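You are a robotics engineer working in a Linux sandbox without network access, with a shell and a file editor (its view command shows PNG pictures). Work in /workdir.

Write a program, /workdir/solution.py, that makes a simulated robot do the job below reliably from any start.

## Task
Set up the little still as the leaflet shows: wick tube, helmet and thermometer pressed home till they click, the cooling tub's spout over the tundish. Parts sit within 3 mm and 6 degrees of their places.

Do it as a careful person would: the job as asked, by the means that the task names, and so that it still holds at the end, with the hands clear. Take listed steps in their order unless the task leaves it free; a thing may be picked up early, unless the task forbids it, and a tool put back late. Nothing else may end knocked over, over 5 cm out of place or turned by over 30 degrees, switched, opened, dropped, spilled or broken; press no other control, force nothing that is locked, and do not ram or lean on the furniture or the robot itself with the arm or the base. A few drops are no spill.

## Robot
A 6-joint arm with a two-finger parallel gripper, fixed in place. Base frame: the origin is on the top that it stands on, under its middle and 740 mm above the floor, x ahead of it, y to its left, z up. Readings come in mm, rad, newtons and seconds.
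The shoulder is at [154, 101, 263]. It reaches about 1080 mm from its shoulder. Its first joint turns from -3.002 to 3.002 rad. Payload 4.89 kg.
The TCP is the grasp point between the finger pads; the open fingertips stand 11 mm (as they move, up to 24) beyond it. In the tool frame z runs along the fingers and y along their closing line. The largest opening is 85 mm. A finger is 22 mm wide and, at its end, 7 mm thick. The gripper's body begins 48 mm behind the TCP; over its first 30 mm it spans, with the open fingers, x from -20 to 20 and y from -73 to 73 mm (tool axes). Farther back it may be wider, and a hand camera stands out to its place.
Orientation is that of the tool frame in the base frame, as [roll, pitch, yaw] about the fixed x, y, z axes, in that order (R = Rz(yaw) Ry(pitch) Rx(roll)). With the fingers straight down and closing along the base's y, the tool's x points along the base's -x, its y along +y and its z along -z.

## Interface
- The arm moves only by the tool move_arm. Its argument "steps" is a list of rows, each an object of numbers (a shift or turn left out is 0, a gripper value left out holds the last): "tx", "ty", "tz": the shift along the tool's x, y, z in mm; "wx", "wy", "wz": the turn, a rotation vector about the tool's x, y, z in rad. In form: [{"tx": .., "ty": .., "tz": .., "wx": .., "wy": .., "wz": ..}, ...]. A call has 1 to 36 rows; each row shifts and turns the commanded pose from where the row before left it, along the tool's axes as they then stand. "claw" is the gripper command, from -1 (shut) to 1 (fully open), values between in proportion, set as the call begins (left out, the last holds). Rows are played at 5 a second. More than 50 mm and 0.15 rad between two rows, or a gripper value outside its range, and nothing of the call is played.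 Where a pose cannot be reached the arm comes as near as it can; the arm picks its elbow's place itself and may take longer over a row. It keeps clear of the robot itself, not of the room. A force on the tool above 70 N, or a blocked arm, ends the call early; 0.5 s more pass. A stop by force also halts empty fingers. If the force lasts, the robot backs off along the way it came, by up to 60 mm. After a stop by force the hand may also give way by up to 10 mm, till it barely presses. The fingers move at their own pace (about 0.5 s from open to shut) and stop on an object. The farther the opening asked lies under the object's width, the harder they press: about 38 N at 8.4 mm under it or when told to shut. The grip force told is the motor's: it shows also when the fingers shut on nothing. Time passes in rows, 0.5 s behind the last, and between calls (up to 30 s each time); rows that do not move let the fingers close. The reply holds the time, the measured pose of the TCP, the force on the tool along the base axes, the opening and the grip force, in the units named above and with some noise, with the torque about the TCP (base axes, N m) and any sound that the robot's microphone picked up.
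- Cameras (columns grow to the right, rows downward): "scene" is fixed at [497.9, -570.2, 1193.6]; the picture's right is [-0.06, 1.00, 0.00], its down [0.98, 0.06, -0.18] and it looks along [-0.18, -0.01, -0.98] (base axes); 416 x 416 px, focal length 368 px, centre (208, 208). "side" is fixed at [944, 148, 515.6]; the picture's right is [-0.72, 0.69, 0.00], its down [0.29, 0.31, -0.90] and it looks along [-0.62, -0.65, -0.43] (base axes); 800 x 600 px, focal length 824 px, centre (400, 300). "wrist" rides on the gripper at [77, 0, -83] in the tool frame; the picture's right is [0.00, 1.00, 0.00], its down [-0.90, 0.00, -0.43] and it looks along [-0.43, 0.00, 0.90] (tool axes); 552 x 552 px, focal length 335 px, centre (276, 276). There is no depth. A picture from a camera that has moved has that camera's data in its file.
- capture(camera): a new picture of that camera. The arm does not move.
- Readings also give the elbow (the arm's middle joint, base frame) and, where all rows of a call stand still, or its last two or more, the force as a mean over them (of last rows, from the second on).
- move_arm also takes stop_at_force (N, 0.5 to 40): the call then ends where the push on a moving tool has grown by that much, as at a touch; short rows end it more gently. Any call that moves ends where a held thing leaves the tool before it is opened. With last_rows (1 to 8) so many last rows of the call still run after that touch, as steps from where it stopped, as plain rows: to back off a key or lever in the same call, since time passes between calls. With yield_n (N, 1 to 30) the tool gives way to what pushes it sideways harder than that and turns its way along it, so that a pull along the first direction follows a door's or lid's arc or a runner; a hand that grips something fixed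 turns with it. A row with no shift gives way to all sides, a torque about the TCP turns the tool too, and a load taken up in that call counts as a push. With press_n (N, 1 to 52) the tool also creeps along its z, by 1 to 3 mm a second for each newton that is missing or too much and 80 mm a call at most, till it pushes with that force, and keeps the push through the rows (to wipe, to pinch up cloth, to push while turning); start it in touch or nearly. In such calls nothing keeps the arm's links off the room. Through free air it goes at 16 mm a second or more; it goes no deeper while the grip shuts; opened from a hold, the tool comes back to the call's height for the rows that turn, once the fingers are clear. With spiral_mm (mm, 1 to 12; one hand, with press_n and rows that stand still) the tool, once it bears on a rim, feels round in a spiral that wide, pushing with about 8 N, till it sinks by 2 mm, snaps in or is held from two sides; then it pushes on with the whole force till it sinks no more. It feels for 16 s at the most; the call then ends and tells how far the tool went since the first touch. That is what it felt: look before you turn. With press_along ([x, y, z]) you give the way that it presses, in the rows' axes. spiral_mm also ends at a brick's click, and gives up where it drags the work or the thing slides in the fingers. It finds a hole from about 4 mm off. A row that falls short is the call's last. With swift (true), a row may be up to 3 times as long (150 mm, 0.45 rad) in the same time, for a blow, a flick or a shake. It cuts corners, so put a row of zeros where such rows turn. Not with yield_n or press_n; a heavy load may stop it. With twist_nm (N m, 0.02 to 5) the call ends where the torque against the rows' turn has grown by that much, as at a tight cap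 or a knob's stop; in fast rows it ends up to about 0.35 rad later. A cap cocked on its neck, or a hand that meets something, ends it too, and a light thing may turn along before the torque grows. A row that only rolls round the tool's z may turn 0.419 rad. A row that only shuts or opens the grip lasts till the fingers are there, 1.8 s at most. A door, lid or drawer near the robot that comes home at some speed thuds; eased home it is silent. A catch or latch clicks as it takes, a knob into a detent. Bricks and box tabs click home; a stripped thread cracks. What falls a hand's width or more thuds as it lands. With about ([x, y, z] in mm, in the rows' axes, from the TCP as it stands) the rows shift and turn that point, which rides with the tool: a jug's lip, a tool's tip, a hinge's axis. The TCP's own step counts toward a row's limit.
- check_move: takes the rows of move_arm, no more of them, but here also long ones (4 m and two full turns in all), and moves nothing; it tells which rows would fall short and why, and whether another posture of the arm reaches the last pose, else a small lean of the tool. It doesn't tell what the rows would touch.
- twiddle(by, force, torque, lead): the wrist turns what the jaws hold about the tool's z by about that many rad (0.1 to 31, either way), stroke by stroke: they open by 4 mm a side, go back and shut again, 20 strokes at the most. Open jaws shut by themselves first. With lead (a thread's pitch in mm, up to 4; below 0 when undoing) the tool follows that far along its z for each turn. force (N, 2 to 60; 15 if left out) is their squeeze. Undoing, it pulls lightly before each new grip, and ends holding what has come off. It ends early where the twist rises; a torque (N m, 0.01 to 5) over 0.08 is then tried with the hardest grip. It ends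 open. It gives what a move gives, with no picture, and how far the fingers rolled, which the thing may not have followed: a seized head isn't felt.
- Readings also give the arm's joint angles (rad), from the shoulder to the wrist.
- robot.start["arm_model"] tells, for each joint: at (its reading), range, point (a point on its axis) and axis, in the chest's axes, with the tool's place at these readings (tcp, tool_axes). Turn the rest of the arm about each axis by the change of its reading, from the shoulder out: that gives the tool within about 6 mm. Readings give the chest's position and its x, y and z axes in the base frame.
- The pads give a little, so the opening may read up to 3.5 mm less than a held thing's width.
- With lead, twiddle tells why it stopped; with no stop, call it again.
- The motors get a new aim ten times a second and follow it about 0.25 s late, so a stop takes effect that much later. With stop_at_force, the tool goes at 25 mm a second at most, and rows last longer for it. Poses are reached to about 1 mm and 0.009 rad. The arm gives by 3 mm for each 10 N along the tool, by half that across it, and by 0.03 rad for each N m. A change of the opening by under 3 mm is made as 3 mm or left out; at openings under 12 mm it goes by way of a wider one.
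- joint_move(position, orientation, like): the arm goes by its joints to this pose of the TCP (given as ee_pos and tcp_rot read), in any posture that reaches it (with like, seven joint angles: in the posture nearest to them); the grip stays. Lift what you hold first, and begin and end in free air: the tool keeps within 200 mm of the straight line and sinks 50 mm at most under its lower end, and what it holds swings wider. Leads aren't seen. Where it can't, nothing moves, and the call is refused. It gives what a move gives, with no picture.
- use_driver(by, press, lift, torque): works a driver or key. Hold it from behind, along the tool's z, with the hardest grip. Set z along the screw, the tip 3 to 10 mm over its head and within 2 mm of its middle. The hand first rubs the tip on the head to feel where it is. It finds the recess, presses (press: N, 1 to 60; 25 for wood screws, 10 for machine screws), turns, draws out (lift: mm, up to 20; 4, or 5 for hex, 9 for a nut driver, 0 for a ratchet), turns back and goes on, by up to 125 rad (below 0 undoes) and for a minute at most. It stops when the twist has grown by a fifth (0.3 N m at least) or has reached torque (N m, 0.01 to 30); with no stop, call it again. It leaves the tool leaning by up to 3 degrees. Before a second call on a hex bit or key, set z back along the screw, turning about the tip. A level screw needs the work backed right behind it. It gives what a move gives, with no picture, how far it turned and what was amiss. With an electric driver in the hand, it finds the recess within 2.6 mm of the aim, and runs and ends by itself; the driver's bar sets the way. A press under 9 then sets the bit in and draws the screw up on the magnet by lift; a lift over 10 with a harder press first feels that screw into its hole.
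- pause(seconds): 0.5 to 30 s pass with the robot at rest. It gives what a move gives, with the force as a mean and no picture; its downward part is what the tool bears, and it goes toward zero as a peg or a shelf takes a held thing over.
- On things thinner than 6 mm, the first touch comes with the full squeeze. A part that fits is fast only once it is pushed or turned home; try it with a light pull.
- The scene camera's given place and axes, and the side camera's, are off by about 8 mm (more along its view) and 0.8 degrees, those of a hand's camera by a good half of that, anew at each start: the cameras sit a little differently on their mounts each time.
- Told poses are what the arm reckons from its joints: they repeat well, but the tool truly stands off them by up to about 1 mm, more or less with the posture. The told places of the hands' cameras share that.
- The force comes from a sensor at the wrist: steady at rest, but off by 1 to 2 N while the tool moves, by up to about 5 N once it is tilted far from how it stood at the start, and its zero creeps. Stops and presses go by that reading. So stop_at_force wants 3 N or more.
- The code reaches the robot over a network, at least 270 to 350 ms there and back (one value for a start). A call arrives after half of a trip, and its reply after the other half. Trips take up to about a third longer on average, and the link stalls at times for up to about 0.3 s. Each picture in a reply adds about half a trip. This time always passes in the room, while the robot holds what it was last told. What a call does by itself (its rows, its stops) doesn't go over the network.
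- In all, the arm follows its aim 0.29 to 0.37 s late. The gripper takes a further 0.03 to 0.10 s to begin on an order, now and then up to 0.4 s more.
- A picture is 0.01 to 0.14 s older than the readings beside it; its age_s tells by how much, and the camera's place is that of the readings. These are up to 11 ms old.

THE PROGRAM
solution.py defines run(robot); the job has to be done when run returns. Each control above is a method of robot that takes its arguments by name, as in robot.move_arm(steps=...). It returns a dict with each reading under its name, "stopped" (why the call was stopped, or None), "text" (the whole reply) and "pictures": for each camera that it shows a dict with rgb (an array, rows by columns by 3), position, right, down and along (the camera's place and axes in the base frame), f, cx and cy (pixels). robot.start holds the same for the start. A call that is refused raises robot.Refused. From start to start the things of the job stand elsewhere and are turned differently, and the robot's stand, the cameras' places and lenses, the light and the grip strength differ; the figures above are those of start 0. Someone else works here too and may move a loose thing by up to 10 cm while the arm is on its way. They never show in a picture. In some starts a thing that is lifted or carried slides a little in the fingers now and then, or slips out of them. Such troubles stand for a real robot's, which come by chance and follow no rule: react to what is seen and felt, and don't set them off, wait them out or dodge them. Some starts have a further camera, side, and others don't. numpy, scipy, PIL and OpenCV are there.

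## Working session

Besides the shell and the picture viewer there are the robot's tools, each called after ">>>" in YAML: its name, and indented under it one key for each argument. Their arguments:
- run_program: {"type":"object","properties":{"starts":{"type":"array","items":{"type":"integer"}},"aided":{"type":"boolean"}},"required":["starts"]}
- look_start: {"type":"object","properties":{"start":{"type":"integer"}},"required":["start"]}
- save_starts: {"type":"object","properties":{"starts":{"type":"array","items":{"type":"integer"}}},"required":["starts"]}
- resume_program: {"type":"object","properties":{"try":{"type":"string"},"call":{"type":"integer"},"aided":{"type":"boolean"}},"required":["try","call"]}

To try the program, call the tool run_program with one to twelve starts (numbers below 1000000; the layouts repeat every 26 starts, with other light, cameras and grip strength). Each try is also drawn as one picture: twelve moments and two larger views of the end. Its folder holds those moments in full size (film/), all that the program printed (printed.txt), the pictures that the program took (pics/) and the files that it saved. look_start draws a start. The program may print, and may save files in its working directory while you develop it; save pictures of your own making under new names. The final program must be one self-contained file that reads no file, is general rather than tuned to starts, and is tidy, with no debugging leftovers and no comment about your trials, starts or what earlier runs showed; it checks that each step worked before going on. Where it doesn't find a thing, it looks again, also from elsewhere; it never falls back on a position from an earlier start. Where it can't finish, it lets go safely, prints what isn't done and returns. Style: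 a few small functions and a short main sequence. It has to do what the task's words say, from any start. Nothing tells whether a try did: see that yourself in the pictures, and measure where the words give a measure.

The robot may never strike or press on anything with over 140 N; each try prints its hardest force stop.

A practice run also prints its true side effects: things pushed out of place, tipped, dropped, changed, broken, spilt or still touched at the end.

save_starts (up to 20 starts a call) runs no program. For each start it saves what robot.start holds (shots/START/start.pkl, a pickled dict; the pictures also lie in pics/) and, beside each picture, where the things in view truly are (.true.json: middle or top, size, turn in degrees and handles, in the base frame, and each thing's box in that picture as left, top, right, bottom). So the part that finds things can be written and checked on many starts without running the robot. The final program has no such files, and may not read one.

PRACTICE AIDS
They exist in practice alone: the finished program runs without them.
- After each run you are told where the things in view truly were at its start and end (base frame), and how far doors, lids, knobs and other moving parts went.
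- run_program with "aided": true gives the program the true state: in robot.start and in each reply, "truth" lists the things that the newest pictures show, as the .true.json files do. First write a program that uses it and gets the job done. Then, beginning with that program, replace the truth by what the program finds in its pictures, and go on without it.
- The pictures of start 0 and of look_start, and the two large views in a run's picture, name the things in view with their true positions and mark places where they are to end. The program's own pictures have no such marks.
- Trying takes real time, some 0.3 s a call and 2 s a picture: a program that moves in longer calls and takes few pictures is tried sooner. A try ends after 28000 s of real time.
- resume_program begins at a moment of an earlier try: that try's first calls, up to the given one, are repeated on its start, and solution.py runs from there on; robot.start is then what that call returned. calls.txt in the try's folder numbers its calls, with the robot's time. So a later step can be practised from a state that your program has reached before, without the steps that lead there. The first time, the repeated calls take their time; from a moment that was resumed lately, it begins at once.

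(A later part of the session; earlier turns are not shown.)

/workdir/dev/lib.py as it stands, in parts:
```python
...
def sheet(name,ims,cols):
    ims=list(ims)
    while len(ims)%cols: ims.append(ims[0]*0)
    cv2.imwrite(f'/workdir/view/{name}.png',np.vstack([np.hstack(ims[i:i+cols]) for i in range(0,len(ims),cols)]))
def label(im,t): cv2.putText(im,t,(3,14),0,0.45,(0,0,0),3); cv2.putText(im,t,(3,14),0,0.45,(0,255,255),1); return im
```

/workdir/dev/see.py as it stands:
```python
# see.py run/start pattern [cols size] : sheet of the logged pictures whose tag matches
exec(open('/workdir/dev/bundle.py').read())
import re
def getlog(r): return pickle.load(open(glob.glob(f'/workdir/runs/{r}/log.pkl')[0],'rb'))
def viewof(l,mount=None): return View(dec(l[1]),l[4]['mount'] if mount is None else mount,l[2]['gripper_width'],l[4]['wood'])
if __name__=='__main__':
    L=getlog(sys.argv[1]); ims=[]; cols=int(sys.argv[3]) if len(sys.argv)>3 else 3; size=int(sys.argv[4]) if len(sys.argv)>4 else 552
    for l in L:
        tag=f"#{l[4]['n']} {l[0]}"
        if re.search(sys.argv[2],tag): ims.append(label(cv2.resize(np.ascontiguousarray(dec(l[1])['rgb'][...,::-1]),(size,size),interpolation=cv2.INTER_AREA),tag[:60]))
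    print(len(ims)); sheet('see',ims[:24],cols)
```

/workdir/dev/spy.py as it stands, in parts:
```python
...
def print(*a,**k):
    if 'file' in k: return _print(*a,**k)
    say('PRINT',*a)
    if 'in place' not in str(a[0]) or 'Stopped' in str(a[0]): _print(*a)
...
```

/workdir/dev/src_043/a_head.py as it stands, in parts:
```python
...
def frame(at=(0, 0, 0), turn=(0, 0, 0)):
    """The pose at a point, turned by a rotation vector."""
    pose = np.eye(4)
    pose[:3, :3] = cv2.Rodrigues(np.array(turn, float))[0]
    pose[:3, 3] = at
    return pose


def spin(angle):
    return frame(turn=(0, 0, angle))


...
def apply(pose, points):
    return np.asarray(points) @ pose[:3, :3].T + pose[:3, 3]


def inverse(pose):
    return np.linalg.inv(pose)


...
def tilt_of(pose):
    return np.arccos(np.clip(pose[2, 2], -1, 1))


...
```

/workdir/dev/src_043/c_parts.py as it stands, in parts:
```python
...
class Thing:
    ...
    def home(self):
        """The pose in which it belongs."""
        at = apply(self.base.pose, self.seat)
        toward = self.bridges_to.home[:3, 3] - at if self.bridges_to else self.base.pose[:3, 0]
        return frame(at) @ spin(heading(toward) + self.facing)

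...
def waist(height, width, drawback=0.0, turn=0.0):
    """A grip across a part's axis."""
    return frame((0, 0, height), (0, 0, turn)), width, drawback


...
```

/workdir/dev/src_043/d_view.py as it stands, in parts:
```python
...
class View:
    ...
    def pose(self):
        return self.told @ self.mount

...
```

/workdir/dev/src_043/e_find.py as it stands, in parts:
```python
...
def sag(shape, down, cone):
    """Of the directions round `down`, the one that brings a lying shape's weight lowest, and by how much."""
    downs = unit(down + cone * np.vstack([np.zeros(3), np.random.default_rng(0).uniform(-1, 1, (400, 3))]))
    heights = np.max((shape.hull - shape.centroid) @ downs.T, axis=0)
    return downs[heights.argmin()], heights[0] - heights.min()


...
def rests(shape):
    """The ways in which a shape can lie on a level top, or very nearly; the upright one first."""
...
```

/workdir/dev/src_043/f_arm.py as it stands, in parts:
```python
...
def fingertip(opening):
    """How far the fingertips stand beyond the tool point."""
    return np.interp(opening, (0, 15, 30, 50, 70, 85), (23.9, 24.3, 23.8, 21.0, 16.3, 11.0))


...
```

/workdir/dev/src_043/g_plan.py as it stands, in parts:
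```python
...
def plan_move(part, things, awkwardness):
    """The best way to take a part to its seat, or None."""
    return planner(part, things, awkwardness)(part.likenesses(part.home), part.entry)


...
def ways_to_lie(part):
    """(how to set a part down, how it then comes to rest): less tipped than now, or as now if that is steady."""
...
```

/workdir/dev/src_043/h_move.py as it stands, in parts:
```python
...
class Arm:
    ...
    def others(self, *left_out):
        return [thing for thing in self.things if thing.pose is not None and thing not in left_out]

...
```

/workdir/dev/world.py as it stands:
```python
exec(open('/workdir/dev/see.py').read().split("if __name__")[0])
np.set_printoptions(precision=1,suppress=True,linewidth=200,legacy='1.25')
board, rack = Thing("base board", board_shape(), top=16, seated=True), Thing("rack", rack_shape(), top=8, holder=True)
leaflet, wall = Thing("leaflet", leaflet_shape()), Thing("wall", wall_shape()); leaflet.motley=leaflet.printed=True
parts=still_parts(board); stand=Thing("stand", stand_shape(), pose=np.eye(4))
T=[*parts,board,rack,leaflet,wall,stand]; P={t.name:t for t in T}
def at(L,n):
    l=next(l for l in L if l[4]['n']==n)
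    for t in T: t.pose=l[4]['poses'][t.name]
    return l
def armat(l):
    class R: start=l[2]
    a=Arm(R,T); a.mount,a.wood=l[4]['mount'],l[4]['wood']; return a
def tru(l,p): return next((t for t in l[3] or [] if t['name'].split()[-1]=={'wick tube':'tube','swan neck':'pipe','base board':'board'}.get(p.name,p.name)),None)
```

>>> run_program:
  starts: [4000,4002,4003,4004,4005,4006,4007,4009,4011,4023,4024,4025]

```text
start 4000: the program ran to its end; ended at 1502 s after 592 calls; force stops 0; side effects: none; picture: runs/045_start4000/film.png
truly, at the start (base frame, mm): spirit burner middle [442.0, -588.0, 16.0], turned -71.0 degrees; iron trivet middle [255.0, -909.0, 35.0], turned -1.0 degrees; copper boiler middle [240.0, -738.0, 36.0], turned 66.0 degrees; mash sieve middle [440.0, -421.0, 16.0], turned -23.0 degrees; sample flask middle [280.0, -3.0, 22.0], turned 62.0 degrees; enamel tundish middle [394.0, -290.0, 16.0], turned -178.0 degrees; cooling tub middle [460.0, -200.0, 34.0], turned 27.0 degrees; copper worm middle [175.0, -415.0, 20.0], turned -93.0 degrees; swan neck pipe middle [230.0, -201.0, 53.0], turned 90.0 degrees; brass wick tube middle [384.0, -239.0, 10.0], turned -128.0 degrees; copper helmet middle [372.0, -826.0, 35.0], turned -140.0 degrees; still thermometer middle [525.0, -514.0, 12.0], turned -157.0 degrees
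truly, at the end (base frame, mm): spirit burner middle [290.0, -580.0, 32.0], turned -85.0 degrees; iron trivet middle [290.0, -581.0, 51.0], turned -30.0 degrees; copper boiler middle [290.0, -580.0, 116.0], turned 80.0 degrees; mash sieve middle [290.0, -581.0, 149.0], turned -33.0 degrees; sample flask middle [351.0, -420.0, 38.0], turned 106.0 degrees; enamel tundish middle [351.0, -420.0, 62.0], turned -178.0 degrees; cooling tub middle [307.0, -419.0, 126.0], turned 90.0 degrees; copper worm middle [291.0, -419.0, 138.0], turned -137.0 degrees; swan neck pipe middle [291.0, -501.0, 207.0], turned 90.0 degrees; brass wick tube middle [290.0, -580.0, 52.0], turned -126.0 degrees; copper helmet middle [290.0, -580.0, 177.0], turned -142.0 degrees; still thermometer middle [291.0, -580.0, 252.0], turned -173.0 degrees
burner: in place
wick tube: in place
trivet: something has been moved
trivet: in place
boiler: in place
sieve: in place
helmet: in place
flask: in place
tundish: in place
tub: in place
worm: in place
swan neck: in place
thermometer: in place

start 4002: the program ran to its end; ended at 3174 s after 1056 calls; force stops 0; side effects: none; picture: runs/045_start4002/film.png
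truly, at the start (base frame, mm): spirit burner middle [432.0, -631.0, 16.0], turned -136.0 degrees; iron trivet middle [236.0, -978.0, 35.0], turned -7.0 degrees; copper boiler middle [301.0, -803.0, 36.0], turned -154.0 degrees; mash sieve middle [485.0, -529.0, 16.0], turned 135.0 degrees; sample flask middle [412.0, -384.0, 22.0], turned -107.0 degrees; enamel tundish middle [44.0, -469.0, 16.0], turned -129.0 degrees; cooling tub middle [461.0, -198.0, 34.0], turned 41.0 degrees; copper worm middle [374.0, -247.0, 20.0], turned 77.0 degrees; swan neck pipe middle [229.0, -251.0, 53.0], turned 90.0 degrees; brass wick tube middle [187.0, -677.0, 10.0], turned -178.0 degrees; copper helmet middle [455.0, -900.0, 35.0], turned -162.0 degrees; still thermometer middle [34.0, -327.0, 12.0], turned 72.0 degrees; leaflet middle [39.0, -839.0, 133.0], turned 92.0 degrees
truly, at the end (base frame, mm): spirit burner middle [290.0, -630.0, 32.0], turned -151.0 degrees; iron trivet middle [290.0, -629.0, 51.0], turned 90.0 degrees; copper boiler middle [290.0, -629.0, 116.0], turned -155.0 degrees; mash sieve middle [290.0, -629.0, 149.0], turned 120.0 degrees; sample flask middle [349.0, -470.0, 38.0], turned -106.0 degrees; enamel tundish middle [349.0, -470.0, 62.0], turned -117.0 degrees; cooling tub middle [306.0, -471.0, 126.0], turned 90.0 degrees; copper worm middle [289.0, -471.0, 138.0], turned 141.0 degrees; swan neck pipe middle [466.0, -283.0, 6.0], turned -150.0 degrees; brass wick tube middle [290.0, -630.0, 52.0], turned 166.0 degrees; copper helmet middle [290.0, -629.0, 177.0], turned 60.0 degrees; still thermometer middle [34.0, -327.0, 12.0], turned 72.0 degrees
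burner: in place
wick tube: in place
trivet: in place
boiler: in place
sieve: in place
helmet: in place
flask: in place
tundish: in place
tub: in place
worm: it slipped out of the fingers
worm: in place
swan neck: it slipped out of the fingers
swan neck: it slipped out of the fingers
Stopped, as the swan neck could not be put in place. Not done: swan neck, thermometer.

start 4003: the program ran to its end; ended at 1411 s after 620 calls; force stops 0; side effects: none; picture: runs/045_start4003/film.png
truly, at the start (base frame, mm): spirit burner middle [460.0, -675.0, 16.0], turned -178.0 degrees; iron trivet middle [344.0, -918.0, 35.0], turned 164.0 degrees; copper boiler middle [123.0, -543.0, 36.0], turned -174.0 degrees; mash sieve middle [381.0, -729.0, 16.0], turned -153.0 degrees; sample flask middle [388.0, -181.0, 22.0], turned -112.0 degrees; enamel tundish middle [134.0, -422.0, 16.0], turned -78.0 degrees; cooling tub middle [436.0, -285.0, 34.0], turned 130.0 degrees; copper worm middle [56.0, -272.0, 42.0], turned 25.0 degrees; swan neck pipe middle [229.0, -201.0, 53.0], turned 90.0 degrees; brass wick tube middle [436.0, -448.0, 10.0], turned 33.0 degrees; copper helmet middle [482.0, -540.0, 35.0], turned 136.0 degrees; still thermometer middle [404.0, -554.0, 12.0], turned 60.0 degrees
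truly, at the end (base frame, mm): spirit burner middle [290.0, -580.0, 32.0], turned 167.0 degrees; iron trivet middle [290.0, -579.0, 51.0], turned 90.0 degrees; copper boiler middle [289.0, -579.0, 116.0], turned -160.0 degrees; mash sieve middle [289.0, -578.0, 149.0], turned -153.0 degrees; sample flask middle [350.0, -420.0, 38.0], turned -126.0 degrees; enamel tundish middle [350.0, -420.0, 62.0], turned -48.0 degrees; cooling tub middle [306.0, -420.0, 126.0], turned 90.0 degrees; copper worm middle [289.0, -420.0, 138.0], turned 72.0 degrees; swan neck pipe middle [289.0, -500.0, 206.0], turned 90.0 degrees; brass wick tube middle [290.0, -580.0, 52.0], turned 3.0 degrees; copper helmet middle [289.0, -579.0, 177.0], turned 106.0 degrees; still thermometer middle [289.0, -579.0, 252.0], turned 119.0 degrees
burner: in place
wick tube: in place
trivet: in place
boiler: in place
sieve: in place
helmet: in place
flask: in place
tundish: in place
tub: in place
worm: in place
swan neck: it does not sit right
swan neck: in place
thermometer: in place

start 4004: the program ran to its end; ended at 1410 s after 605 calls; force stops 0; side effects: none; picture: runs/045_start4004/film.png
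truly, at the start (base frame, mm): spirit burner middle [165.0, -694.0, 16.0], turned -86.0 degrees; iron trivet middle [413.0, -958.0, 35.0], turned 72.0 degrees; copper boiler middle [505.0, -675.0, 36.0], turned 0.0 degrees; mash sieve middle [124.0, -579.0, 16.0], turned -174.0 degrees; sample flask middle [400.0, -335.0, 22.0], turned 27.0 degrees; enamel tundish middle [148.0, -516.0, 16.0], turned -57.0 degrees; cooling tub middle [161.0, -399.0, 34.0], turned 84.0 degrees; copper worm middle [302.0, -392.0, 42.0], turned 174.0 degrees; swan neck pipe middle [230.0, -251.0, 53.0], turned 90.0 degrees; brass wick tube middle [416.0, -415.0, 10.0], turned -153.0 degrees; copper helmet middle [333.0, -829.0, 35.0], turned -73.0 degrees; still thermometer middle [410.0, -197.0, 12.0], turned -168.0 degrees
truly, at the end (base frame, mm): spirit burner middle [290.0, -629.0, 32.0], turned -87.0 degrees; iron trivet middle [291.0, -629.0, 51.0], turned -30.0 degrees; copper boiler middle [291.0, -629.0, 116.0], turned -15.0 degrees; mash sieve middle [292.0, -629.0, 149.0], turned -120.0 degrees; sample flask middle [350.0, -470.0, 38.0], turned 57.0 degrees; enamel tundish middle [350.0, -470.0, 62.0], turned -101.0 degrees; cooling tub middle [307.0, -471.0, 126.0], turned 90.0 degrees; copper worm middle [291.0, -471.0, 138.0], turned -78.0 degrees; swan neck pipe middle [291.0, -550.0, 206.0], turned 90.0 degrees; brass wick tube middle [290.0, -629.0, 52.0], turned 178.0 degrees; copper helmet middle [291.0, -629.0, 177.0], turned -73.0 degrees; still thermometer middle [291.0, -630.0, 252.0], turned 161.0 degrees
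burner: in place
wick tube: in place
trivet: in place
boiler: in place
sieve: something has been moved
sieve: in place
helmet: in place
flask: in place
tundish: in place
tub: in place
worm: in place
swan neck: in place
thermometer: in place

start 4005: the program ran to its end; ended at 1299 s after 579 calls; force stops 0; side effects: none; picture: runs/045_start4005/film.png
truly, at the start (base frame, mm): spirit burner middle [501.0, -737.0, 16.0], turned -107.0 degrees; iron trivet middle [351.0, -942.0, 35.0], turned -53.0 degrees; copper boiler middle [386.0, -765.0, 36.0], turned 52.0 degrees; mash sieve middle [212.0, -677.0, 16.0], turned 143.0 degrees; sample flask middle [345.0, -339.0, 22.0], turned 4.0 degrees; enamel tundish middle [365.0, -232.0, 16.0], turned 115.0 degrees; cooling tub middle [423.0, -43.0, 34.0], turned -54.0 degrees; copper worm middle [441.0, -359.0, 42.0], turned 134.0 degrees; swan neck pipe middle [228.0, -200.0, 53.0], turned 90.0 degrees; copper helmet middle [186.0, -808.0, 35.0], turned -55.0 degrees; still thermometer middle [446.0, -485.0, 12.0], turned 154.0 degrees
truly, at the end (base frame, mm): spirit burner middle [289.0, -579.0, 32.0], turned -123.0 degrees; iron trivet middle [289.0, -579.0, 51.0], turned -30.0 degrees; copper boiler middle [289.0, -578.0, 116.0], turned 50.0 degrees; mash sieve middle [290.0, -578.0, 149.0], turned -155.0 degrees; sample flask middle [349.0, -419.0, 38.0], turned -70.0 degrees; enamel tundish middle [349.0, -419.0, 62.0], turned 130.0 degrees; cooling tub middle [306.0, -419.0, 126.0], turned 90.0 degrees; copper worm middle [289.0, -418.0, 138.0], turned 118.0 degrees; swan neck pipe middle [290.0, -499.0, 206.0], turned 90.0 degrees; copper helmet middle [289.0, -578.0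, 177.0], turned -45.0 degrees; still thermometer middle [289.0, -578.0, 252.0], turned 170.0 degrees
burner: in place
wick tube: in place
trivet: in place
boiler: in place
sieve: in place
helmet: in place
flask: in place
tundish: in place
tub: in place
worm: in place
swan neck: in place
thermometer: in place

start 4006: the program ran to its end; ended at 1281 s after 556 calls; force stops 0; side effects: none; picture: runs/045_start4006/film.png
truly, at the start (base frame, mm): spirit burner middle [450.0, -408.0, 16.0], turned 133.0 degrees; iron trivet middle [340.0, -939.0, 35.0], turned -61.0 degrees; copper boiler middle [402.0, -781.0, 36.0], turned 2.0 degrees; mash sieve middle [273.0, -723.0, 16.0], turned 87.0 degrees; sample flask middle [394.0, -298.0, 22.0], turned 34.0 degrees; enamel tundish middle [459.0, -34.0, 16.0], turned -141.0 degrees; cooling tub middle [470.0, -212.0, 34.0], turned 73.0 degrees; copper worm middle [146.0, -388.0, 42.0], turned -34.0 degrees; swan neck pipe middle [230.0, -201.0, 53.0], turned 90.0 degrees; brass wick tube middle [164.0, -580.0, 10.0], turned 16.0 degrees; copper helmet middle [463.0, -600.0, 35.0], turned -83.0 degrees; still thermometer middle [441.0, -517.0, 12.0], turned 89.0 degrees; leaflet middle [44.0, -832.0, 133.0], turned 94.0 degrees
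truly, at the end (base frame, mm): spirit burner middle [290.0, -580.0, 32.0], turned 102.0 degrees; iron trivet middle [290.0, -580.0, 51.0], turned -30.0 degrees; copper boiler middle [290.0, -579.0, 116.0], turned -12.0 degrees; mash sieve middle [290.0, -579.0, 149.0], turned 86.0 degrees; sample flask middle [349.0, -421.0, 38.0], turned 47.0 degrees; enamel tundish middle [349.0, -421.0, 62.0], turned -157.0 degrees; cooling tub middle [307.0, -420.0, 126.0], turned 90.0 degrees; copper worm middle [289.0, -420.0, 138.0], turned -1.0 degrees; swan neck pipe middle [290.0, -500.0, 207.0], turned 90.0 degrees; brass wick tube middle [290.0, -580.0, 52.0], turned 31.0 degrees; copper helmet middle [290.0, -579.0, 177.0], turned -98.0 degrees; still thermometer middle [291.0, -579.0, 252.0], turned 104.0 degrees
burner: in place
wick tube: in place
trivet: in place
boiler: in place
sieve: in place
helmet: in place
flask: in place
tundish: in place
tub: in place
worm: in place
swan neck: in place
thermometer: in place

start 4007: the program ran to its end; ended at 2014 s after 786 calls; force stops 0; side effects: none; picture: runs/045_start4007/film.png
truly, at the start (base frame, mm): spirit burner middle [497.0, -784.0, 16.0], turned -130.0 degrees; iron trivet middle [270.0, -975.0, 35.0], turned -59.0 degrees; copper boiler middle [304.0, -807.0, 36.0], turned -85.0 degrees; mash sieve middle [402.0, -662.0, 16.0], turned 1.0 degrees; sample flask middle [398.0, -90.0, 22.0], turned -21.0 degrees; enamel tundish middle [391.0, -373.0, 16.0], turned 35.0 degrees; cooling tub middle [479.0, -533.0, 34.0], turned 122.0 degrees; copper worm middle [228.0, -383.0, 37.0], turned -139.0 degrees; swan neck pipe middle [230.0, -251.0, 53.0], turned 90.0 degrees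; brass wick tube middle [412.0, -153.0, 10.0], turned -15.0 degrees; copper helmet middle [457.0, -913.0, 35.0], turned 93.0 degrees; still thermometer middle [473.0, -342.0, 12.0], turned 16.0 degrees; leaflet middle [2.0, -800.0, 133.0], turned 85.0 degrees
truly, at the end (base frame, mm): spirit burner middle [290.0, -631.0, 32.0], turned -143.0 degrees; iron trivet middle [290.0, -629.0, 51.0], turned -30.0 degrees; copper boiler middle [290.0, -629.0, 116.0], turned -89.0 degrees; mash sieve middle [291.0, -628.0, 149.0], turned 16.0 degrees; sample flask middle [350.0, -470.0, 38.0], turned -21.0 degrees; enamel tundish middle [350.0, -470.0, 62.0], turned 35.0 degrees; cooling tub middle [307.0, -471.0, 126.0], turned 89.0 degrees; copper worm middle [291.0, -470.0, 138.0], turned 105.0 degrees; swan neck pipe middle [291.0, -549.0, 207.0], turned 90.0 degrees; brass wick tube middle [290.0, -631.0, 52.0], turned -89.0 degrees; copper helmet middle [290.0, -629.0, 177.0], turned 132.0 degrees; still thermometer middle [290.0, -629.0, 252.0], turned -14.0 degrees
burner: in place
wick tube: in place
trivet: in place
boiler: in place
sieve: in place
helmet: it slipped out of the fingers
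helmet: it slipped out of the fingers
helmet: in place
flask: in place
tundish: in place
tub: in place
worm: there is nothing where its seat should be
worm: in place
swan neck: in place
thermometer: in place

start 4009: the program ran to its end; ended at 1440 s after 601 calls; force stops 0; side effects: none; picture: runs/045_start4009/film.png
truly, at the start (base frame, mm): spirit burner middle [499.0, -637.0, 16.0], turned 137.0 degrees; iron trivet middle [330.0, -906.0, 35.0], turned -65.0 degrees; copper boiler middle [209.0, -725.0, 36.0], turned 151.0 degrees; mash sieve middle [370.0, -794.0, 16.0], turned -175.0 degrees; sample flask middle [450.0, -508.0, 22.0], turned 151.0 degrees; enamel tundish middle [168.0, -346.0, 16.0], turned -136.0 degrees; cooling tub middle [463.0, -276.0, 34.0], turned -142.0 degrees; copper worm middle [415.0, -45.0, 42.0], turned -148.0 degrees; swan neck pipe middle [229.0, -201.0, 53.0], turned 90.0 degrees; brass wick tube middle [313.0, -118.0, 18.0], turned -72.0 degrees; copper helmet middle [458.0, -918.0, 35.0], turned 138.0 degrees; still thermometer middle [461.0, -366.0, 12.0], turned 7.0 degrees; leaflet middle [-10.0, -787.0, 133.0], turned 94.0 degrees
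truly, at the end (base frame, mm): spirit burner middle [289.0, -581.0, 32.0], turned 151.0 degrees; iron trivet middle [290.0, -580.0, 51.0], turned -30.0 degrees; copper boiler middle [290.0, -579.0, 116.0], turned 165.0 degrees; mash sieve middle [290.0, -580.0, 149.0], turned -175.0 degrees; sample flask middle [350.0, -420.0, 38.0], turned 151.0 degrees; enamel tundish middle [350.0, -420.0, 62.0], turned -135.0 degrees; cooling tub middle [306.0, -419.0, 126.0], turned 90.0 degrees; copper worm middle [289.0, -419.0, 138.0], turned 166.0 degrees; swan neck pipe middle [289.0, -500.0, 206.0], turned 91.0 degrees; brass wick tube middle [289.0, -581.0, 52.0], turned -11.0 degrees; copper helmet middle [290.0, -579.0, 177.0], turned 89.0 degrees; still thermometer middle [290.0, -580.0, 252.0], turned -8.0 degrees
burner: something has been moved
burner: in place
wick tube: in place
trivet: in place
boiler: in place
sieve: in place
helmet: in place
flask: in place
tundish: in place
tub: in place
worm: in place
swan neck: in place
thermometer: in place

start 4011: the program ran to its end; ended at 1357 s after 579 calls; force stops 0; side effects: none; picture: runs/045_start4011/film.png
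truly, at the start (base frame, mm): spirit burner middle [463.0, -551.0, 16.0], turned 67.0 degrees; iron trivet middle [331.0, -945.0, 35.0], turned 108.0 degrees; copper boiler middle [363.0, -784.0, 36.0], turned 49.0 degrees; mash sieve middle [478.0, -817.0, 16.0], turned -119.0 degrees; sample flask middle [428.0, -420.0, 22.0], turned 72.0 degrees; enamel tundish middle [173.0, -408.0, 16.0], turned -4.0 degrees; cooling tub middle [425.0, -285.0, 34.0], turned -96.0 degrees; copper worm middle [357.0, -286.0, 20.0], turned 65.0 degrees; swan neck pipe middle [230.0, -201.0, 53.0], turned 90.0 degrees; brass wick tube middle [171.0, -541.0, 10.0], turned -14.0 degrees; copper helmet middle [221.0, -780.0, 35.0], turned -143.0 degrees; still thermometer middle [351.0, -130.0, 12.0], turned 128.0 degrees
truly, at the end (base frame, mm): spirit burner middle [290.0, -579.0, 32.0], turned 53.0 degrees; iron trivet middle [290.0, -580.0, 51.0], turned 90.0 degrees; copper boiler middle [290.0, -579.0, 116.0], turned 47.0 degrees; mash sieve middle [290.0, -579.0, 149.0], turned -119.0 degrees; sample flask middle [350.0, -420.0, 38.0], turned 56.0 degrees; enamel tundish middle [350.0, -420.0, 62.0], turned 41.0 degrees; cooling tub middle [307.0, -419.0, 126.0], turned 90.0 degrees; copper worm middle [290.0, -419.0, 138.0], turned 179.0 degrees; swan neck pipe middle [290.0, -501.0, 206.0], turned 90.0 degrees; brass wick tube middle [290.0, -579.0, 52.0], turned -14.0 degrees; copper helmet middle [290.0, -579.0, 177.0], turned -139.0 degrees; still thermometer middle [290.0, -580.0, 252.0], turned 97.0 degrees
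burner: in place
wick tube: in place
trivet: in place
boiler: in place
sieve: in place
helmet: in place
flask: in place
tundish: in place
tub: in place
worm: in place
swan neck: in place
thermometer: in place

start 4023: the program ran to its end; ended at 1398 s after 576 calls; force stops 0; side effects: none; picture: runs/045_start4023/film.png
truly, at the start (base frame, mm): spirit burner middle [12.0, 561.0, 16.0], turned 148.0 degrees; iron trivet middle [147.0, 940.0, 35.0], turned 174.0 degrees; copper boiler middle [196.0, 797.0, 36.0], turned 61.0 degrees; mash sieve middle [-6.0, 671.0, 16.0], turned 84.0 degrees; sample flask middle [69.0, 293.0, 22.0], turned 120.0 degrees; enamel tundish middle [259.0, 576.0, 16.0], turned 172.0 degrees; cooling tub middle [4.0, 394.0, 34.0], turned -142.0 degrees; copper worm middle [-34.0, 290.0, 42.0], turned -28.0 degrees; swan neck pipe middle [220.0, 251.0, 53.0], turned -90.0 degrees; brass wick tube middle [268.0, 473.0, 10.0], turned -170.0 degrees; copper helmet middle [70.0, 816.0, 35.0], turned 57.0 degrees; still thermometer middle [176.0, 231.0, 20.0], turned -76.0 degrees
truly, at the end (base frame, mm): spirit burner middle [161.0, 630.0, 32.0], turned 134.0 degrees; iron trivet middle [160.0, 630.0, 51.0], turned 30.0 degrees; copper boiler middle [161.0, 629.0, 116.0], turned 62.0 degrees; mash sieve middle [160.0, 630.0, 149.0], turned 67.0 degrees; sample flask middle [100.0, 471.0, 38.0], turned -179.0 degrees; enamel tundish middle [100.0, 471.0, 62.0], turned 36.0 degrees; cooling tub middle [144.0, 471.0, 126.0], turned -90.0 degrees; copper worm middle [161.0, 470.0, 138.0], turned 33.0 degrees; swan neck pipe middle [161.0, 549.0, 206.0], turned -90.0 degrees; brass wick tube middle [161.0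, 630.0, 52.0], turned -155.0 degrees; copper helmet middle [161.0, 629.0, 177.0], turned 57.0 degrees; still thermometer middle [161.0, 629.0, 252.0], turned -151.0 degrees
burner: in place
wick tube: in place
trivet: in place
boiler: in place
sieve: in place
helmet: in place
flask: in place
tundish: in place
tub: in place
worm: in place
swan neck: in place
thermometer: in place

start 4024: the program ran to its end; ended at 1308 s after 579 calls; force stops 0; side effects: none; picture: runs/045_start4024/film.png
truly, at the start (base frame, mm): spirit burner middle [474.0, -729.0, 16.0], turned -64.0 degrees; iron trivet middle [268.0, -921.0, 35.0], turned -119.0 degrees; copper boiler middle [269.0, -752.0, 36.0], turned -153.0 degrees; mash sieve middle [500.0, -596.0, 16.0], turned 101.0 degrees; sample flask middle [481.0, -502.0, 22.0], turned 158.0 degrees; enamel tundish middle [118.0, -462.0, 16.0], turned -122.0 degrees; cooling tub middle [461.0, -230.0, 34.0], turned -100.0 degrees; copper worm middle [358.0, -326.0, 42.0], turned 60.0 degrees; swan neck pipe middle [230.0, -200.0, 53.0], turned 90.0 degrees; brass wick tube middle [189.0, -543.0, 10.0], turned -44.0 degrees; copper helmet middle [403.0, -867.0, 35.0], turned 19.0 degrees; still thermometer middle [400.0, -91.0, 12.0], turned 57.0 degrees; leaflet middle [38.0, -811.0, 133.0], turned 81.0 degrees
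truly, at the end (base frame, mm): spirit burner middle [290.0, -579.0, 32.0], turned -78.0 degrees; iron trivet middle [290.0, -579.0, 51.0], turned -150.0 degrees; copper boiler middle [289.0, -579.0, 116.0], turned -136.0 degrees; mash sieve middle [290.0, -578.0, 149.0], turned 102.0 degrees; sample flask middle [350.0, -420.0, 38.0], turned 111.0 degrees; enamel tundish middle [350.0, -420.0, 62.0], turned -60.0 degrees; cooling tub middle [306.0, -418.0, 126.0], turned 90.0 degrees; copper worm middle [290.0, -418.0, 138.0], turned 44.0 degrees; swan neck pipe middle [289.0, -499.0, 206.0], turned 90.0 degrees; copper helmet middle [289.0, -579.0, 177.0], turned 6.0 degrees; still thermometer middle [289.0, -579.0, 252.0], turned 11.0 degrees
burner: in place
wick tube: in place
trivet: in place
boiler: in place
sieve: in place
helmet: in place
flask: in place
tundish: in place
tub: in place
worm: in place
swan neck: in place
thermometer: in place

start 4025: the program ran to its end; ended at 1312 s after 562 calls; force stops 0; side effects: none; picture: runs/045_start4025/film.png
truly, at the start (base frame, mm): spirit burner middle [429.0, -347.0, 16.0], turned 88.0 degrees; iron trivet middle [375.0, -749.0, 35.0], turned -91.0 degrees; copper boiler middle [113.0, -424.0, 36.0], turned -111.0 degrees; mash sieve middle [447.0, -577.0, 16.0], turned 2.0 degrees; sample flask middle [386.0, -185.0, 22.0], turned 11.0 degrees; enamel tundish middle [447.0, -228.0, 16.0], turned 136.0 degrees; cooling tub middle [424.0, 31.0, 34.0], turned 168.0 degrees; copper worm middle [393.0, -87.0, 42.0], turned -104.0 degrees; swan neck pipe middle [230.0, -100.0, 53.0], turned 90.0 degrees; brass wick tube middle [189.0, -309.0, 10.0], turned 137.0 degrees;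 copper helmet middle [512.0, -765.0, 35.0], turned 117.0 degrees; still thermometer middle [451.0, -488.0, 12.0], turned -157.0 degrees
truly, at the end (base frame, mm): spirit burner middle [290.0, -479.0, 32.0], turned 73.0 degrees; iron trivet middle [290.0, -479.0, 51.0], turned -30.0 degrees; copper boiler middle [290.0, -478.0, 116.0], turned -81.0 degrees; mash sieve middle [289.0, -478.0, 149.0], turned 2.0 degrees; sample flask middle [350.0, -319.0, 38.0], turned 41.0 degrees; enamel tundish middle [350.0, -319.0, 62.0], turned 136.0 degrees; cooling tub middle [308.0, -319.0, 126.0], turned 90.0 degrees; copper worm middle [291.0, -319.0, 138.0], turned -132.0 degrees; swan neck pipe middle [291.0, -398.0, 206.0], turned 90.0 degrees; brass wick tube middle [290.0, -479.0, 52.0], turned 107.0 degrees; copper helmet middle [290.0, -478.0, 177.0], turned 108.0 degrees; still thermometer middle [290.0, -478.0, 252.0], turned 157.0 degrees
burner: in place
wick tube: in place
trivet: in place
boiler: in place
sieve: in place
helmet: in place
flask: in place
tundish: in place
tub: in place
worm: in place
swan neck: in place
thermometer: in place
```

```bash
cd /workdir; ls runs/045_start4002 | head; ls runs/045_start4002/pics | wc -l;  ls runs/045_start4002/pics | tail -3; sed -n '600,606p' runs/045_start4002/calls.txt; cat runs/045_start4002/printed.txt | tail -5
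```

```text
calls.txt
film
film.png
pics
printed.txt
solution.py
564
988_wrist.png
994_wrist.json
994_wrist.png
600 1639.0 s move_arm
601 1640.8 s move_arm
602 1642.5 s move_arm
603 1642.8 s capture
604 1644.8 s move_arm
605 1646.2 s move_arm
606 1647.7 s move_arm
worm: it slipped out of the fingers
worm: in place
swan neck: it slipped out of the fingers
swan neck: it slipped out of the fingers
Stopped, as the swan neck could not be put in place. Not done: swan neck, thermometer.
```

View /workdir/runs/045_start4002/film.png

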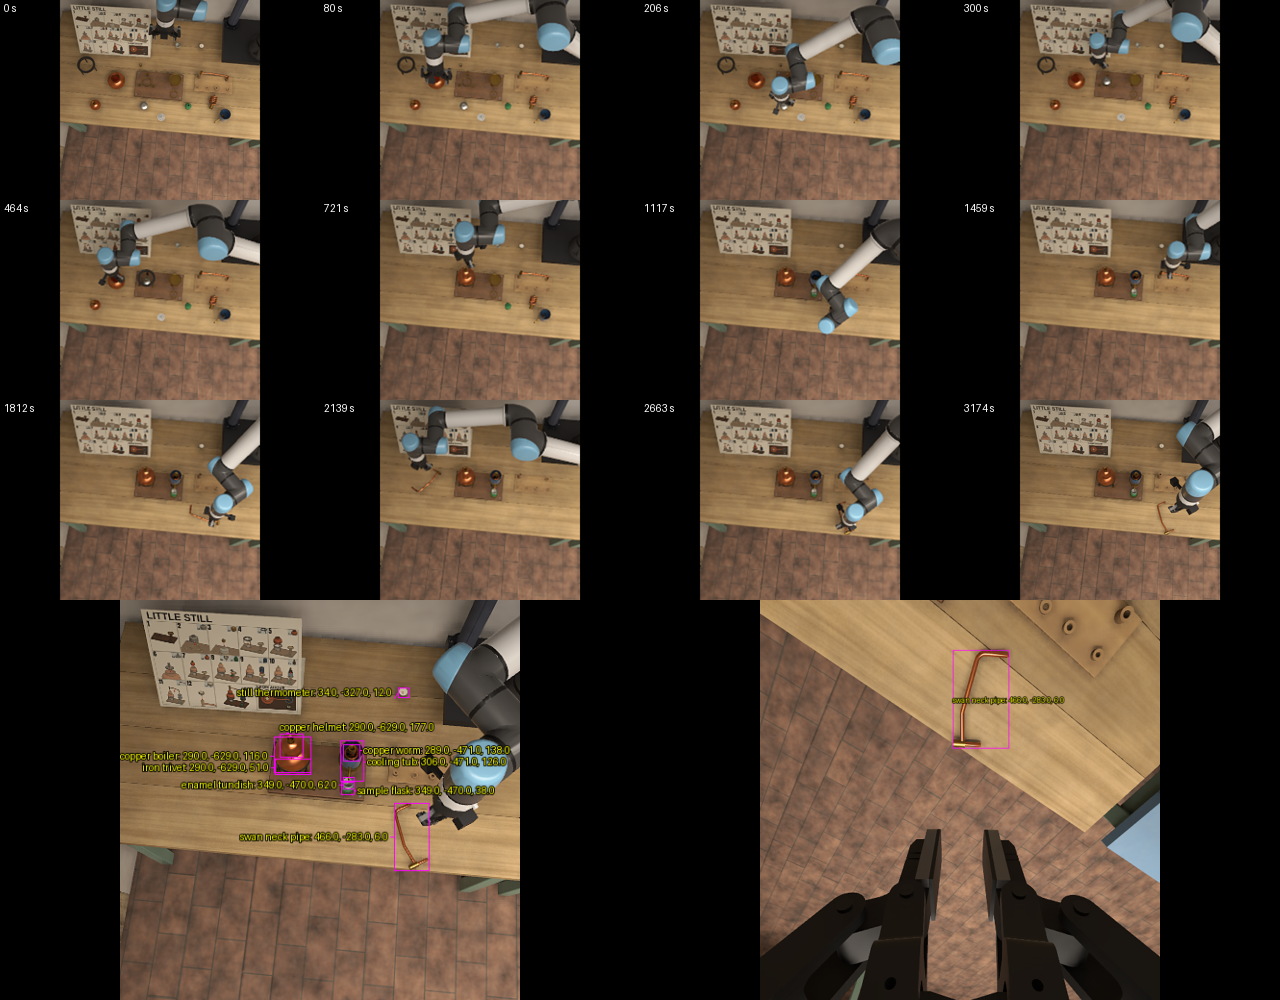

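```bash
cd /workdir && export OMP_NUM_THREADS=1 OPENBLAS_NUM_THREADS=1; cat > /tmp/c1.py <<'E'
exec(open('/workdir/dev/world.py').read())
import time
L=getlog('042_start2000'); l=next(l for l in L if l[0].startswith('swan neck:take')); 
for t in T: t.pose=l[4]['poses'][t.name]; t.seated=t.name in l[4]['seated']
arm=armat(l); p=P['swan neck']; print(board.pose[:3,3],p.home[:3,3])
for r in rests(p.shape): print('rest',np.degrees(tilt_of(r)),r[2,:3].round(2).tolist(), round(sag(p.shape,-r[2,:3],0.13)[1],2))
flat=[r for r in rests(p.shape) if abs(r[2,1])>0.9]
for r in flat:
  for yaw in (0,90,180,270):
    p.pose=frame((430,-330,0))@spin(np.radians(yaw))@frame(-apply(r,p.shape.middle)*(1,1,0))@r
    t0=time.time(); pl=plan_move(p,arm.others(p),arm.awkwardness)
    print(r[2,1].round(),yaw,pl and (round(pl.cost,1),pl.pick[:3,2].round(2).tolist(),pl.drop[:3,2].round(2).tolist(),pl.drop[:3,3]),f'{time.time()-t0:.0f}s', [np.degrees([tilt_of(a),tilt_of(b)]) for a,b in ways_to_lie(p)])
E
python /tmp/c1.py; grep -n "def rests" -A22 src/b_model.py; grep -n "def sag" -A12 src/b_model.py;  grep -n "def grounded" -A8 src/b_model.py
```

```text
[ 303.7 -557.     0. ] [ 290.9 -629.   193.5]
rest 0.0 [0.0, 0.0, 1.0] 12.64
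rest 167.56406699372516 [-0.22, 0.01, -0.98] 0.05
rest 164.94268075825423 [-0.21, -0.15, -0.97] 0.29
rest 154.54089480593055 [-0.2, -0.38, -0.9] 0.4
rest 90.21442493912495 [-0.02, -1.0, -0.0] 0.0
rest 23.171640211128146 [0.18, -0.35, 0.92] 0.93
rest 84.24484522958502 [0.99, -0.04, 0.1] 0.8
rest 90.21222100645731 [-0.02, 1.0, -0.0] 0.0
rest 154.28340076506717 [-0.2, 0.38, -0.9] 0.24
rest 165.1173186092125 [-0.21, 0.14, -0.97] 0.31
-1.0 0 None 8s [array([90.2, 90.2])]
-1.0 90 None 9s [array([90.2, 90.2])]
-1.0 180 None 11s [array([90.2, 90.2])]
-1.0 270 None 10s [array([90.2, 90.2])]
1.0 0 (30.9, [-0.19, 0.84, -0.52], [0.5, 0.84, -0.19], array([ 275.3, -563.9,  235.1])) 10s [array([90.2, 90.2])]
1.0 90 (30.8, [-0.84, -0.19, -0.52], [0.5, 0.84, -0.19], array([ 275.3, -563.9,  235.1])) 11s [array([90.2, 90.2])]
1.0 180 None 7s [array([90.2, 90.2])]
1.0 270 None 8s [array([90.2, 90.2])]
```

```bash
cd /workdir && export OMP_NUM_THREADS=1 OPENBLAS_NUM_THREADS=1; cat > /tmp/c2.py <<'E'
exec(open('/workdir/dev/world.py').read())
import time
L=getlog(sys.argv[1]); l=next(l for l in L if l[0].startswith('swan neck:take')); 
for t in T: t.pose=l[4]['poses'][t.name]; t.seated=t.name in l[4]['seated']
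arm=armat(l); p=P['swan neck']; print(board.pose[:3,3],p.home[:3,3])
p.grips=p.grips+[waist(h,15,3,t) for h in (51.5,53.5) for t in (np.pi/2,-np.pi/2)]
flat=[r for r in rests(p.shape) if abs(r[2,1])>0.99]
for r in flat:
  for yaw in (0,90,180,270):
    p.pose=board.pose@frame((250,-150,0))@spin(np.radians(yaw))@frame(-apply(r,p.shape.middle)*(1,1,0))@r
    t0=time.time(); pl=plan_move(p,arm.others(p),arm.awkwardness)
    print(r[2,1].round(),yaw,pl and (round(pl.cost,1),pl.width,pl.pick[:3,2].round(2).tolist(),pl.drop[:3,2].round(2).tolist(),apply(inverse(p.pose)@pl.pick,(0,0,fingertip(pl.width)))),f'{time.time()-t0:.0f}s')
E
python /tmp/c2.py 042_start2000 > /tmp/o1 & python /tmp/c2.py 044_start3005; wait; cat /tmp/o1; cat dev/plan2.py
```

```text
[ 252.5 -557.6    0. ] [ 240.6 -629.7  193.5]
-1.0 0 (31.3, 8.8, [0.47, -0.11, -0.88], [-0.87, 0.49, -0.11], array([126.5,  -0.4,  28.1])) 11s
-1.0 90 (31.0, 8.8, [0.11, 0.47, -0.88], [-0.87, 0.49, -0.11], array([123.3,  -0.2,  28.8])) 10s
-1.0 180 (17.7, 15, [0.01, 0.87, -0.5], [-0.5, -0.0, -0.87], array([ 0. , -2.7, 46.2])) 2s
-1.0 270 (17.7, 15, [-0.87, 0.01, -0.5], [-0.5, -0.0, -0.87], array([ 0. , -2.7, 46.2])) 1s
1.0 0 (28.1, 8.8, [-0.68, -0.15, -0.72], [0.71, 0.69, -0.15], array([86.2,  2.1, 36.9])) 11s
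1.0 90 None 13s
1.0 180 (29.5, 8.8, [0.68, 0.15, -0.72], [0.71, 0.69, -0.15], array([86.2,  2.1, 36.9])) 13s
1.0 270 (17.8, 15, [-0.87, -0.01, -0.5], [0.5, 0.0, -0.87], array([ 0. ,  2.7, 46.2])) 2s
[ 303.7 -557.     0. ] [ 290.9 -629.   193.5]
-1.0 0 (20.7, 15, [-0.02, -0.71, -0.7], [-0.71, 0.0, -0.71], array([ 0. , -2.1, 47.1])) 3s
-1.0 90 None 12s
-1.0 180 (17.7, 15, [0.01, 0.87, -0.5], [-0.5, 0.0, -0.87], array([-0. , -2.7, 46.2])) 1s
-1.0 270 (17.7, 15, [-0.87, 0.01, -0.5], [-0.5, 0.0, -0.87], array([-0. , -2.7, 46.2])) 1s
1.0 0 (18.9, 15, [0.01, -0.71, -0.7], [0.71, -0.0, -0.71], array([ 0. ,  2.1, 47.1])) 2s
1.0 90 None 12s
1.0 180 None 16s
1.0 270 (17.7, 15, [-0.87, -0.01, -0.5], [0.5, -0.0, -0.87], array([ 0. ,  2.7, 46.2])) 1s
# plan2.py run part-names... : planner on each rest pose at random places
exec(open('/workdir/dev/world.py').read())
L=getlog(sys.argv[1]); l=next(l for l in L if l[0].startswith('burner')); del L
rng=np.random.default_rng(int(sys.argv[2])); N=int(sys.argv[3])
for name in sys.argv[4:]:
    p=next(q for q in parts if q.name.startswith(name)); ways={}
    for w in rests(p.shape):
        if sag(p.shape,-w[2,:3],0.13)[1]<0.3: ways.setdefault(round(np.degrees(tilt_of(w))/10),[]).append(w)
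    for key,ws in sorted(ways.items()):
      for rep in range(N):
        if key==0: continue
        for t in T: t.pose=l[4]['poses'][t.name]
        arm=armat(l); places=[q.middle*(1,1,0) for q in parts if q.pose is not None]+[board.pose[:3,3]]
        spots=np.array([a+s*(b-a) for a,b in itertools.permutations(places,2) for s in (0,.25,.5)])
        for q in parts[:parts.index(p)]: q.pose=q.home
        start=p.middle*(1,1,0)
        while True:
            s=rng.uniform(); at_=start*(1-s)+s*p.home[:3,3]*(1,1,0)+np.r_[rng.normal(size=2)*50,0]
            p.pose=frame(at_)@spin(rng.uniform(0,6.28))@ws[rng.integers(len(ws))]
            g=gaps(load_balls(p.shape,p.pose),arm.others(p))
            if len(g)<2 or g[1:].min()>5: break
        out=[f"{p.name[:6]} r{np.hypot(at_[0]-60,at_[1]):.0f}"]; here=arm.tool
        for k in range(4):
            t0=time.time(); th=arm.others(p); pl=plan_move(p,p.likenesses(p.home),p.entry,th,arm.awkwardness); re=pl is None
            if re:
                try: pl=plan_regrip(p,spots,th,arm.awkwardness)
                except Trouble: out.append(f't{np.degrees(tilt_of(p.pose)):.0f} NONE {time.time()-t0:.0f}s'); break
            t1=time.time(); arm.opening=min(pl.width+PLAY,WIDE); r0=find_route(here,backed(pl.pick,HOVER),arm.room)
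            arm.load,arm.in_hand,arm.opening=p,inverse(pl.pick)@p.pose,pl.width
            r1=find_route(raised(pl.pick,pl.lift),raised(pl.drop,20 if re else p.entry+ABOVE),arm.room); arm.load=None
            tl=np.degrees(tilt_of(p.pose)); p.pose=pl.drop@arm.in_hand; here=backed(pl.drop,HOVER); mid=np.degrees(tilt_of(p.pose))
            if re:
                d=-p.pose[2,:3]
                for _ in range(25): d=sag(p.shape,d,0.1)[0]
                ax=np.cross(p.pose[:3,:3]@d,-UP); q=frame(turn=unit(ax)*np.arccos(np.clip(-(p.pose[:3,:3]@d)[2],-1,1)))@p.pose
                p.pose=frame((p.middle-apply(q,p.shape.middle))*(1,1,0)-UP*apply(q,p.shape.hull)[:,2].min())@q
            out.append(f"t{tl:.0f}{'->%d/%d'%(mid,np.degrees(tilt_of(p.pose))) if re else ' home'} c{pl.cost:.0f} {np.degrees(np.pi-tilt_of(pl.pick)):.0f}/{np.degrees(np.pi-tilt_of(pl.drop)):.0f} {'X0' if r0 is None else ''}{'X1' if r1 is None else ''} {t1-t0:.0f}+{time.time()-t1:.0f}s")
            if not re: break
        print(' | '.join(out),flush=True)
```

```bash
cd /workdir && cat > dev/seep.py <<'E'
# seep.py run first last every cols size : sheet of a plain run's pictures
exec(open('/workdir/dev/bundle.py').read())
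r,a,b,e,cols,size=sys.argv[1],*map(int,sys.argv[2:7])
fs=sorted((int(f.split('/')[-1].split('_')[0]),f) for f in glob.glob(f'/workdir/runs/{r}/pics/*_wrist.png'))
fs=[(n,f) for n,f in fs if a<=n<=b][::e]; print([n for n,_ in fs])
sheet('see',[label(cv2.resize(cv2.imread(f),(size,size),interpolation=cv2.INTER_AREA),f'#{n}') for n,f in fs[:40]],cols)
E
python dev/seep.py 045_start4002 555 760 2 7 220
```

```text
[555, 559, 576, 583, 591, 603, 613, 620, 625, 630, 634, 641, 648, 656, 668, 673, 677, 686, 690, 700, 714, 719, 723, 730, 735, 742, 754]
```

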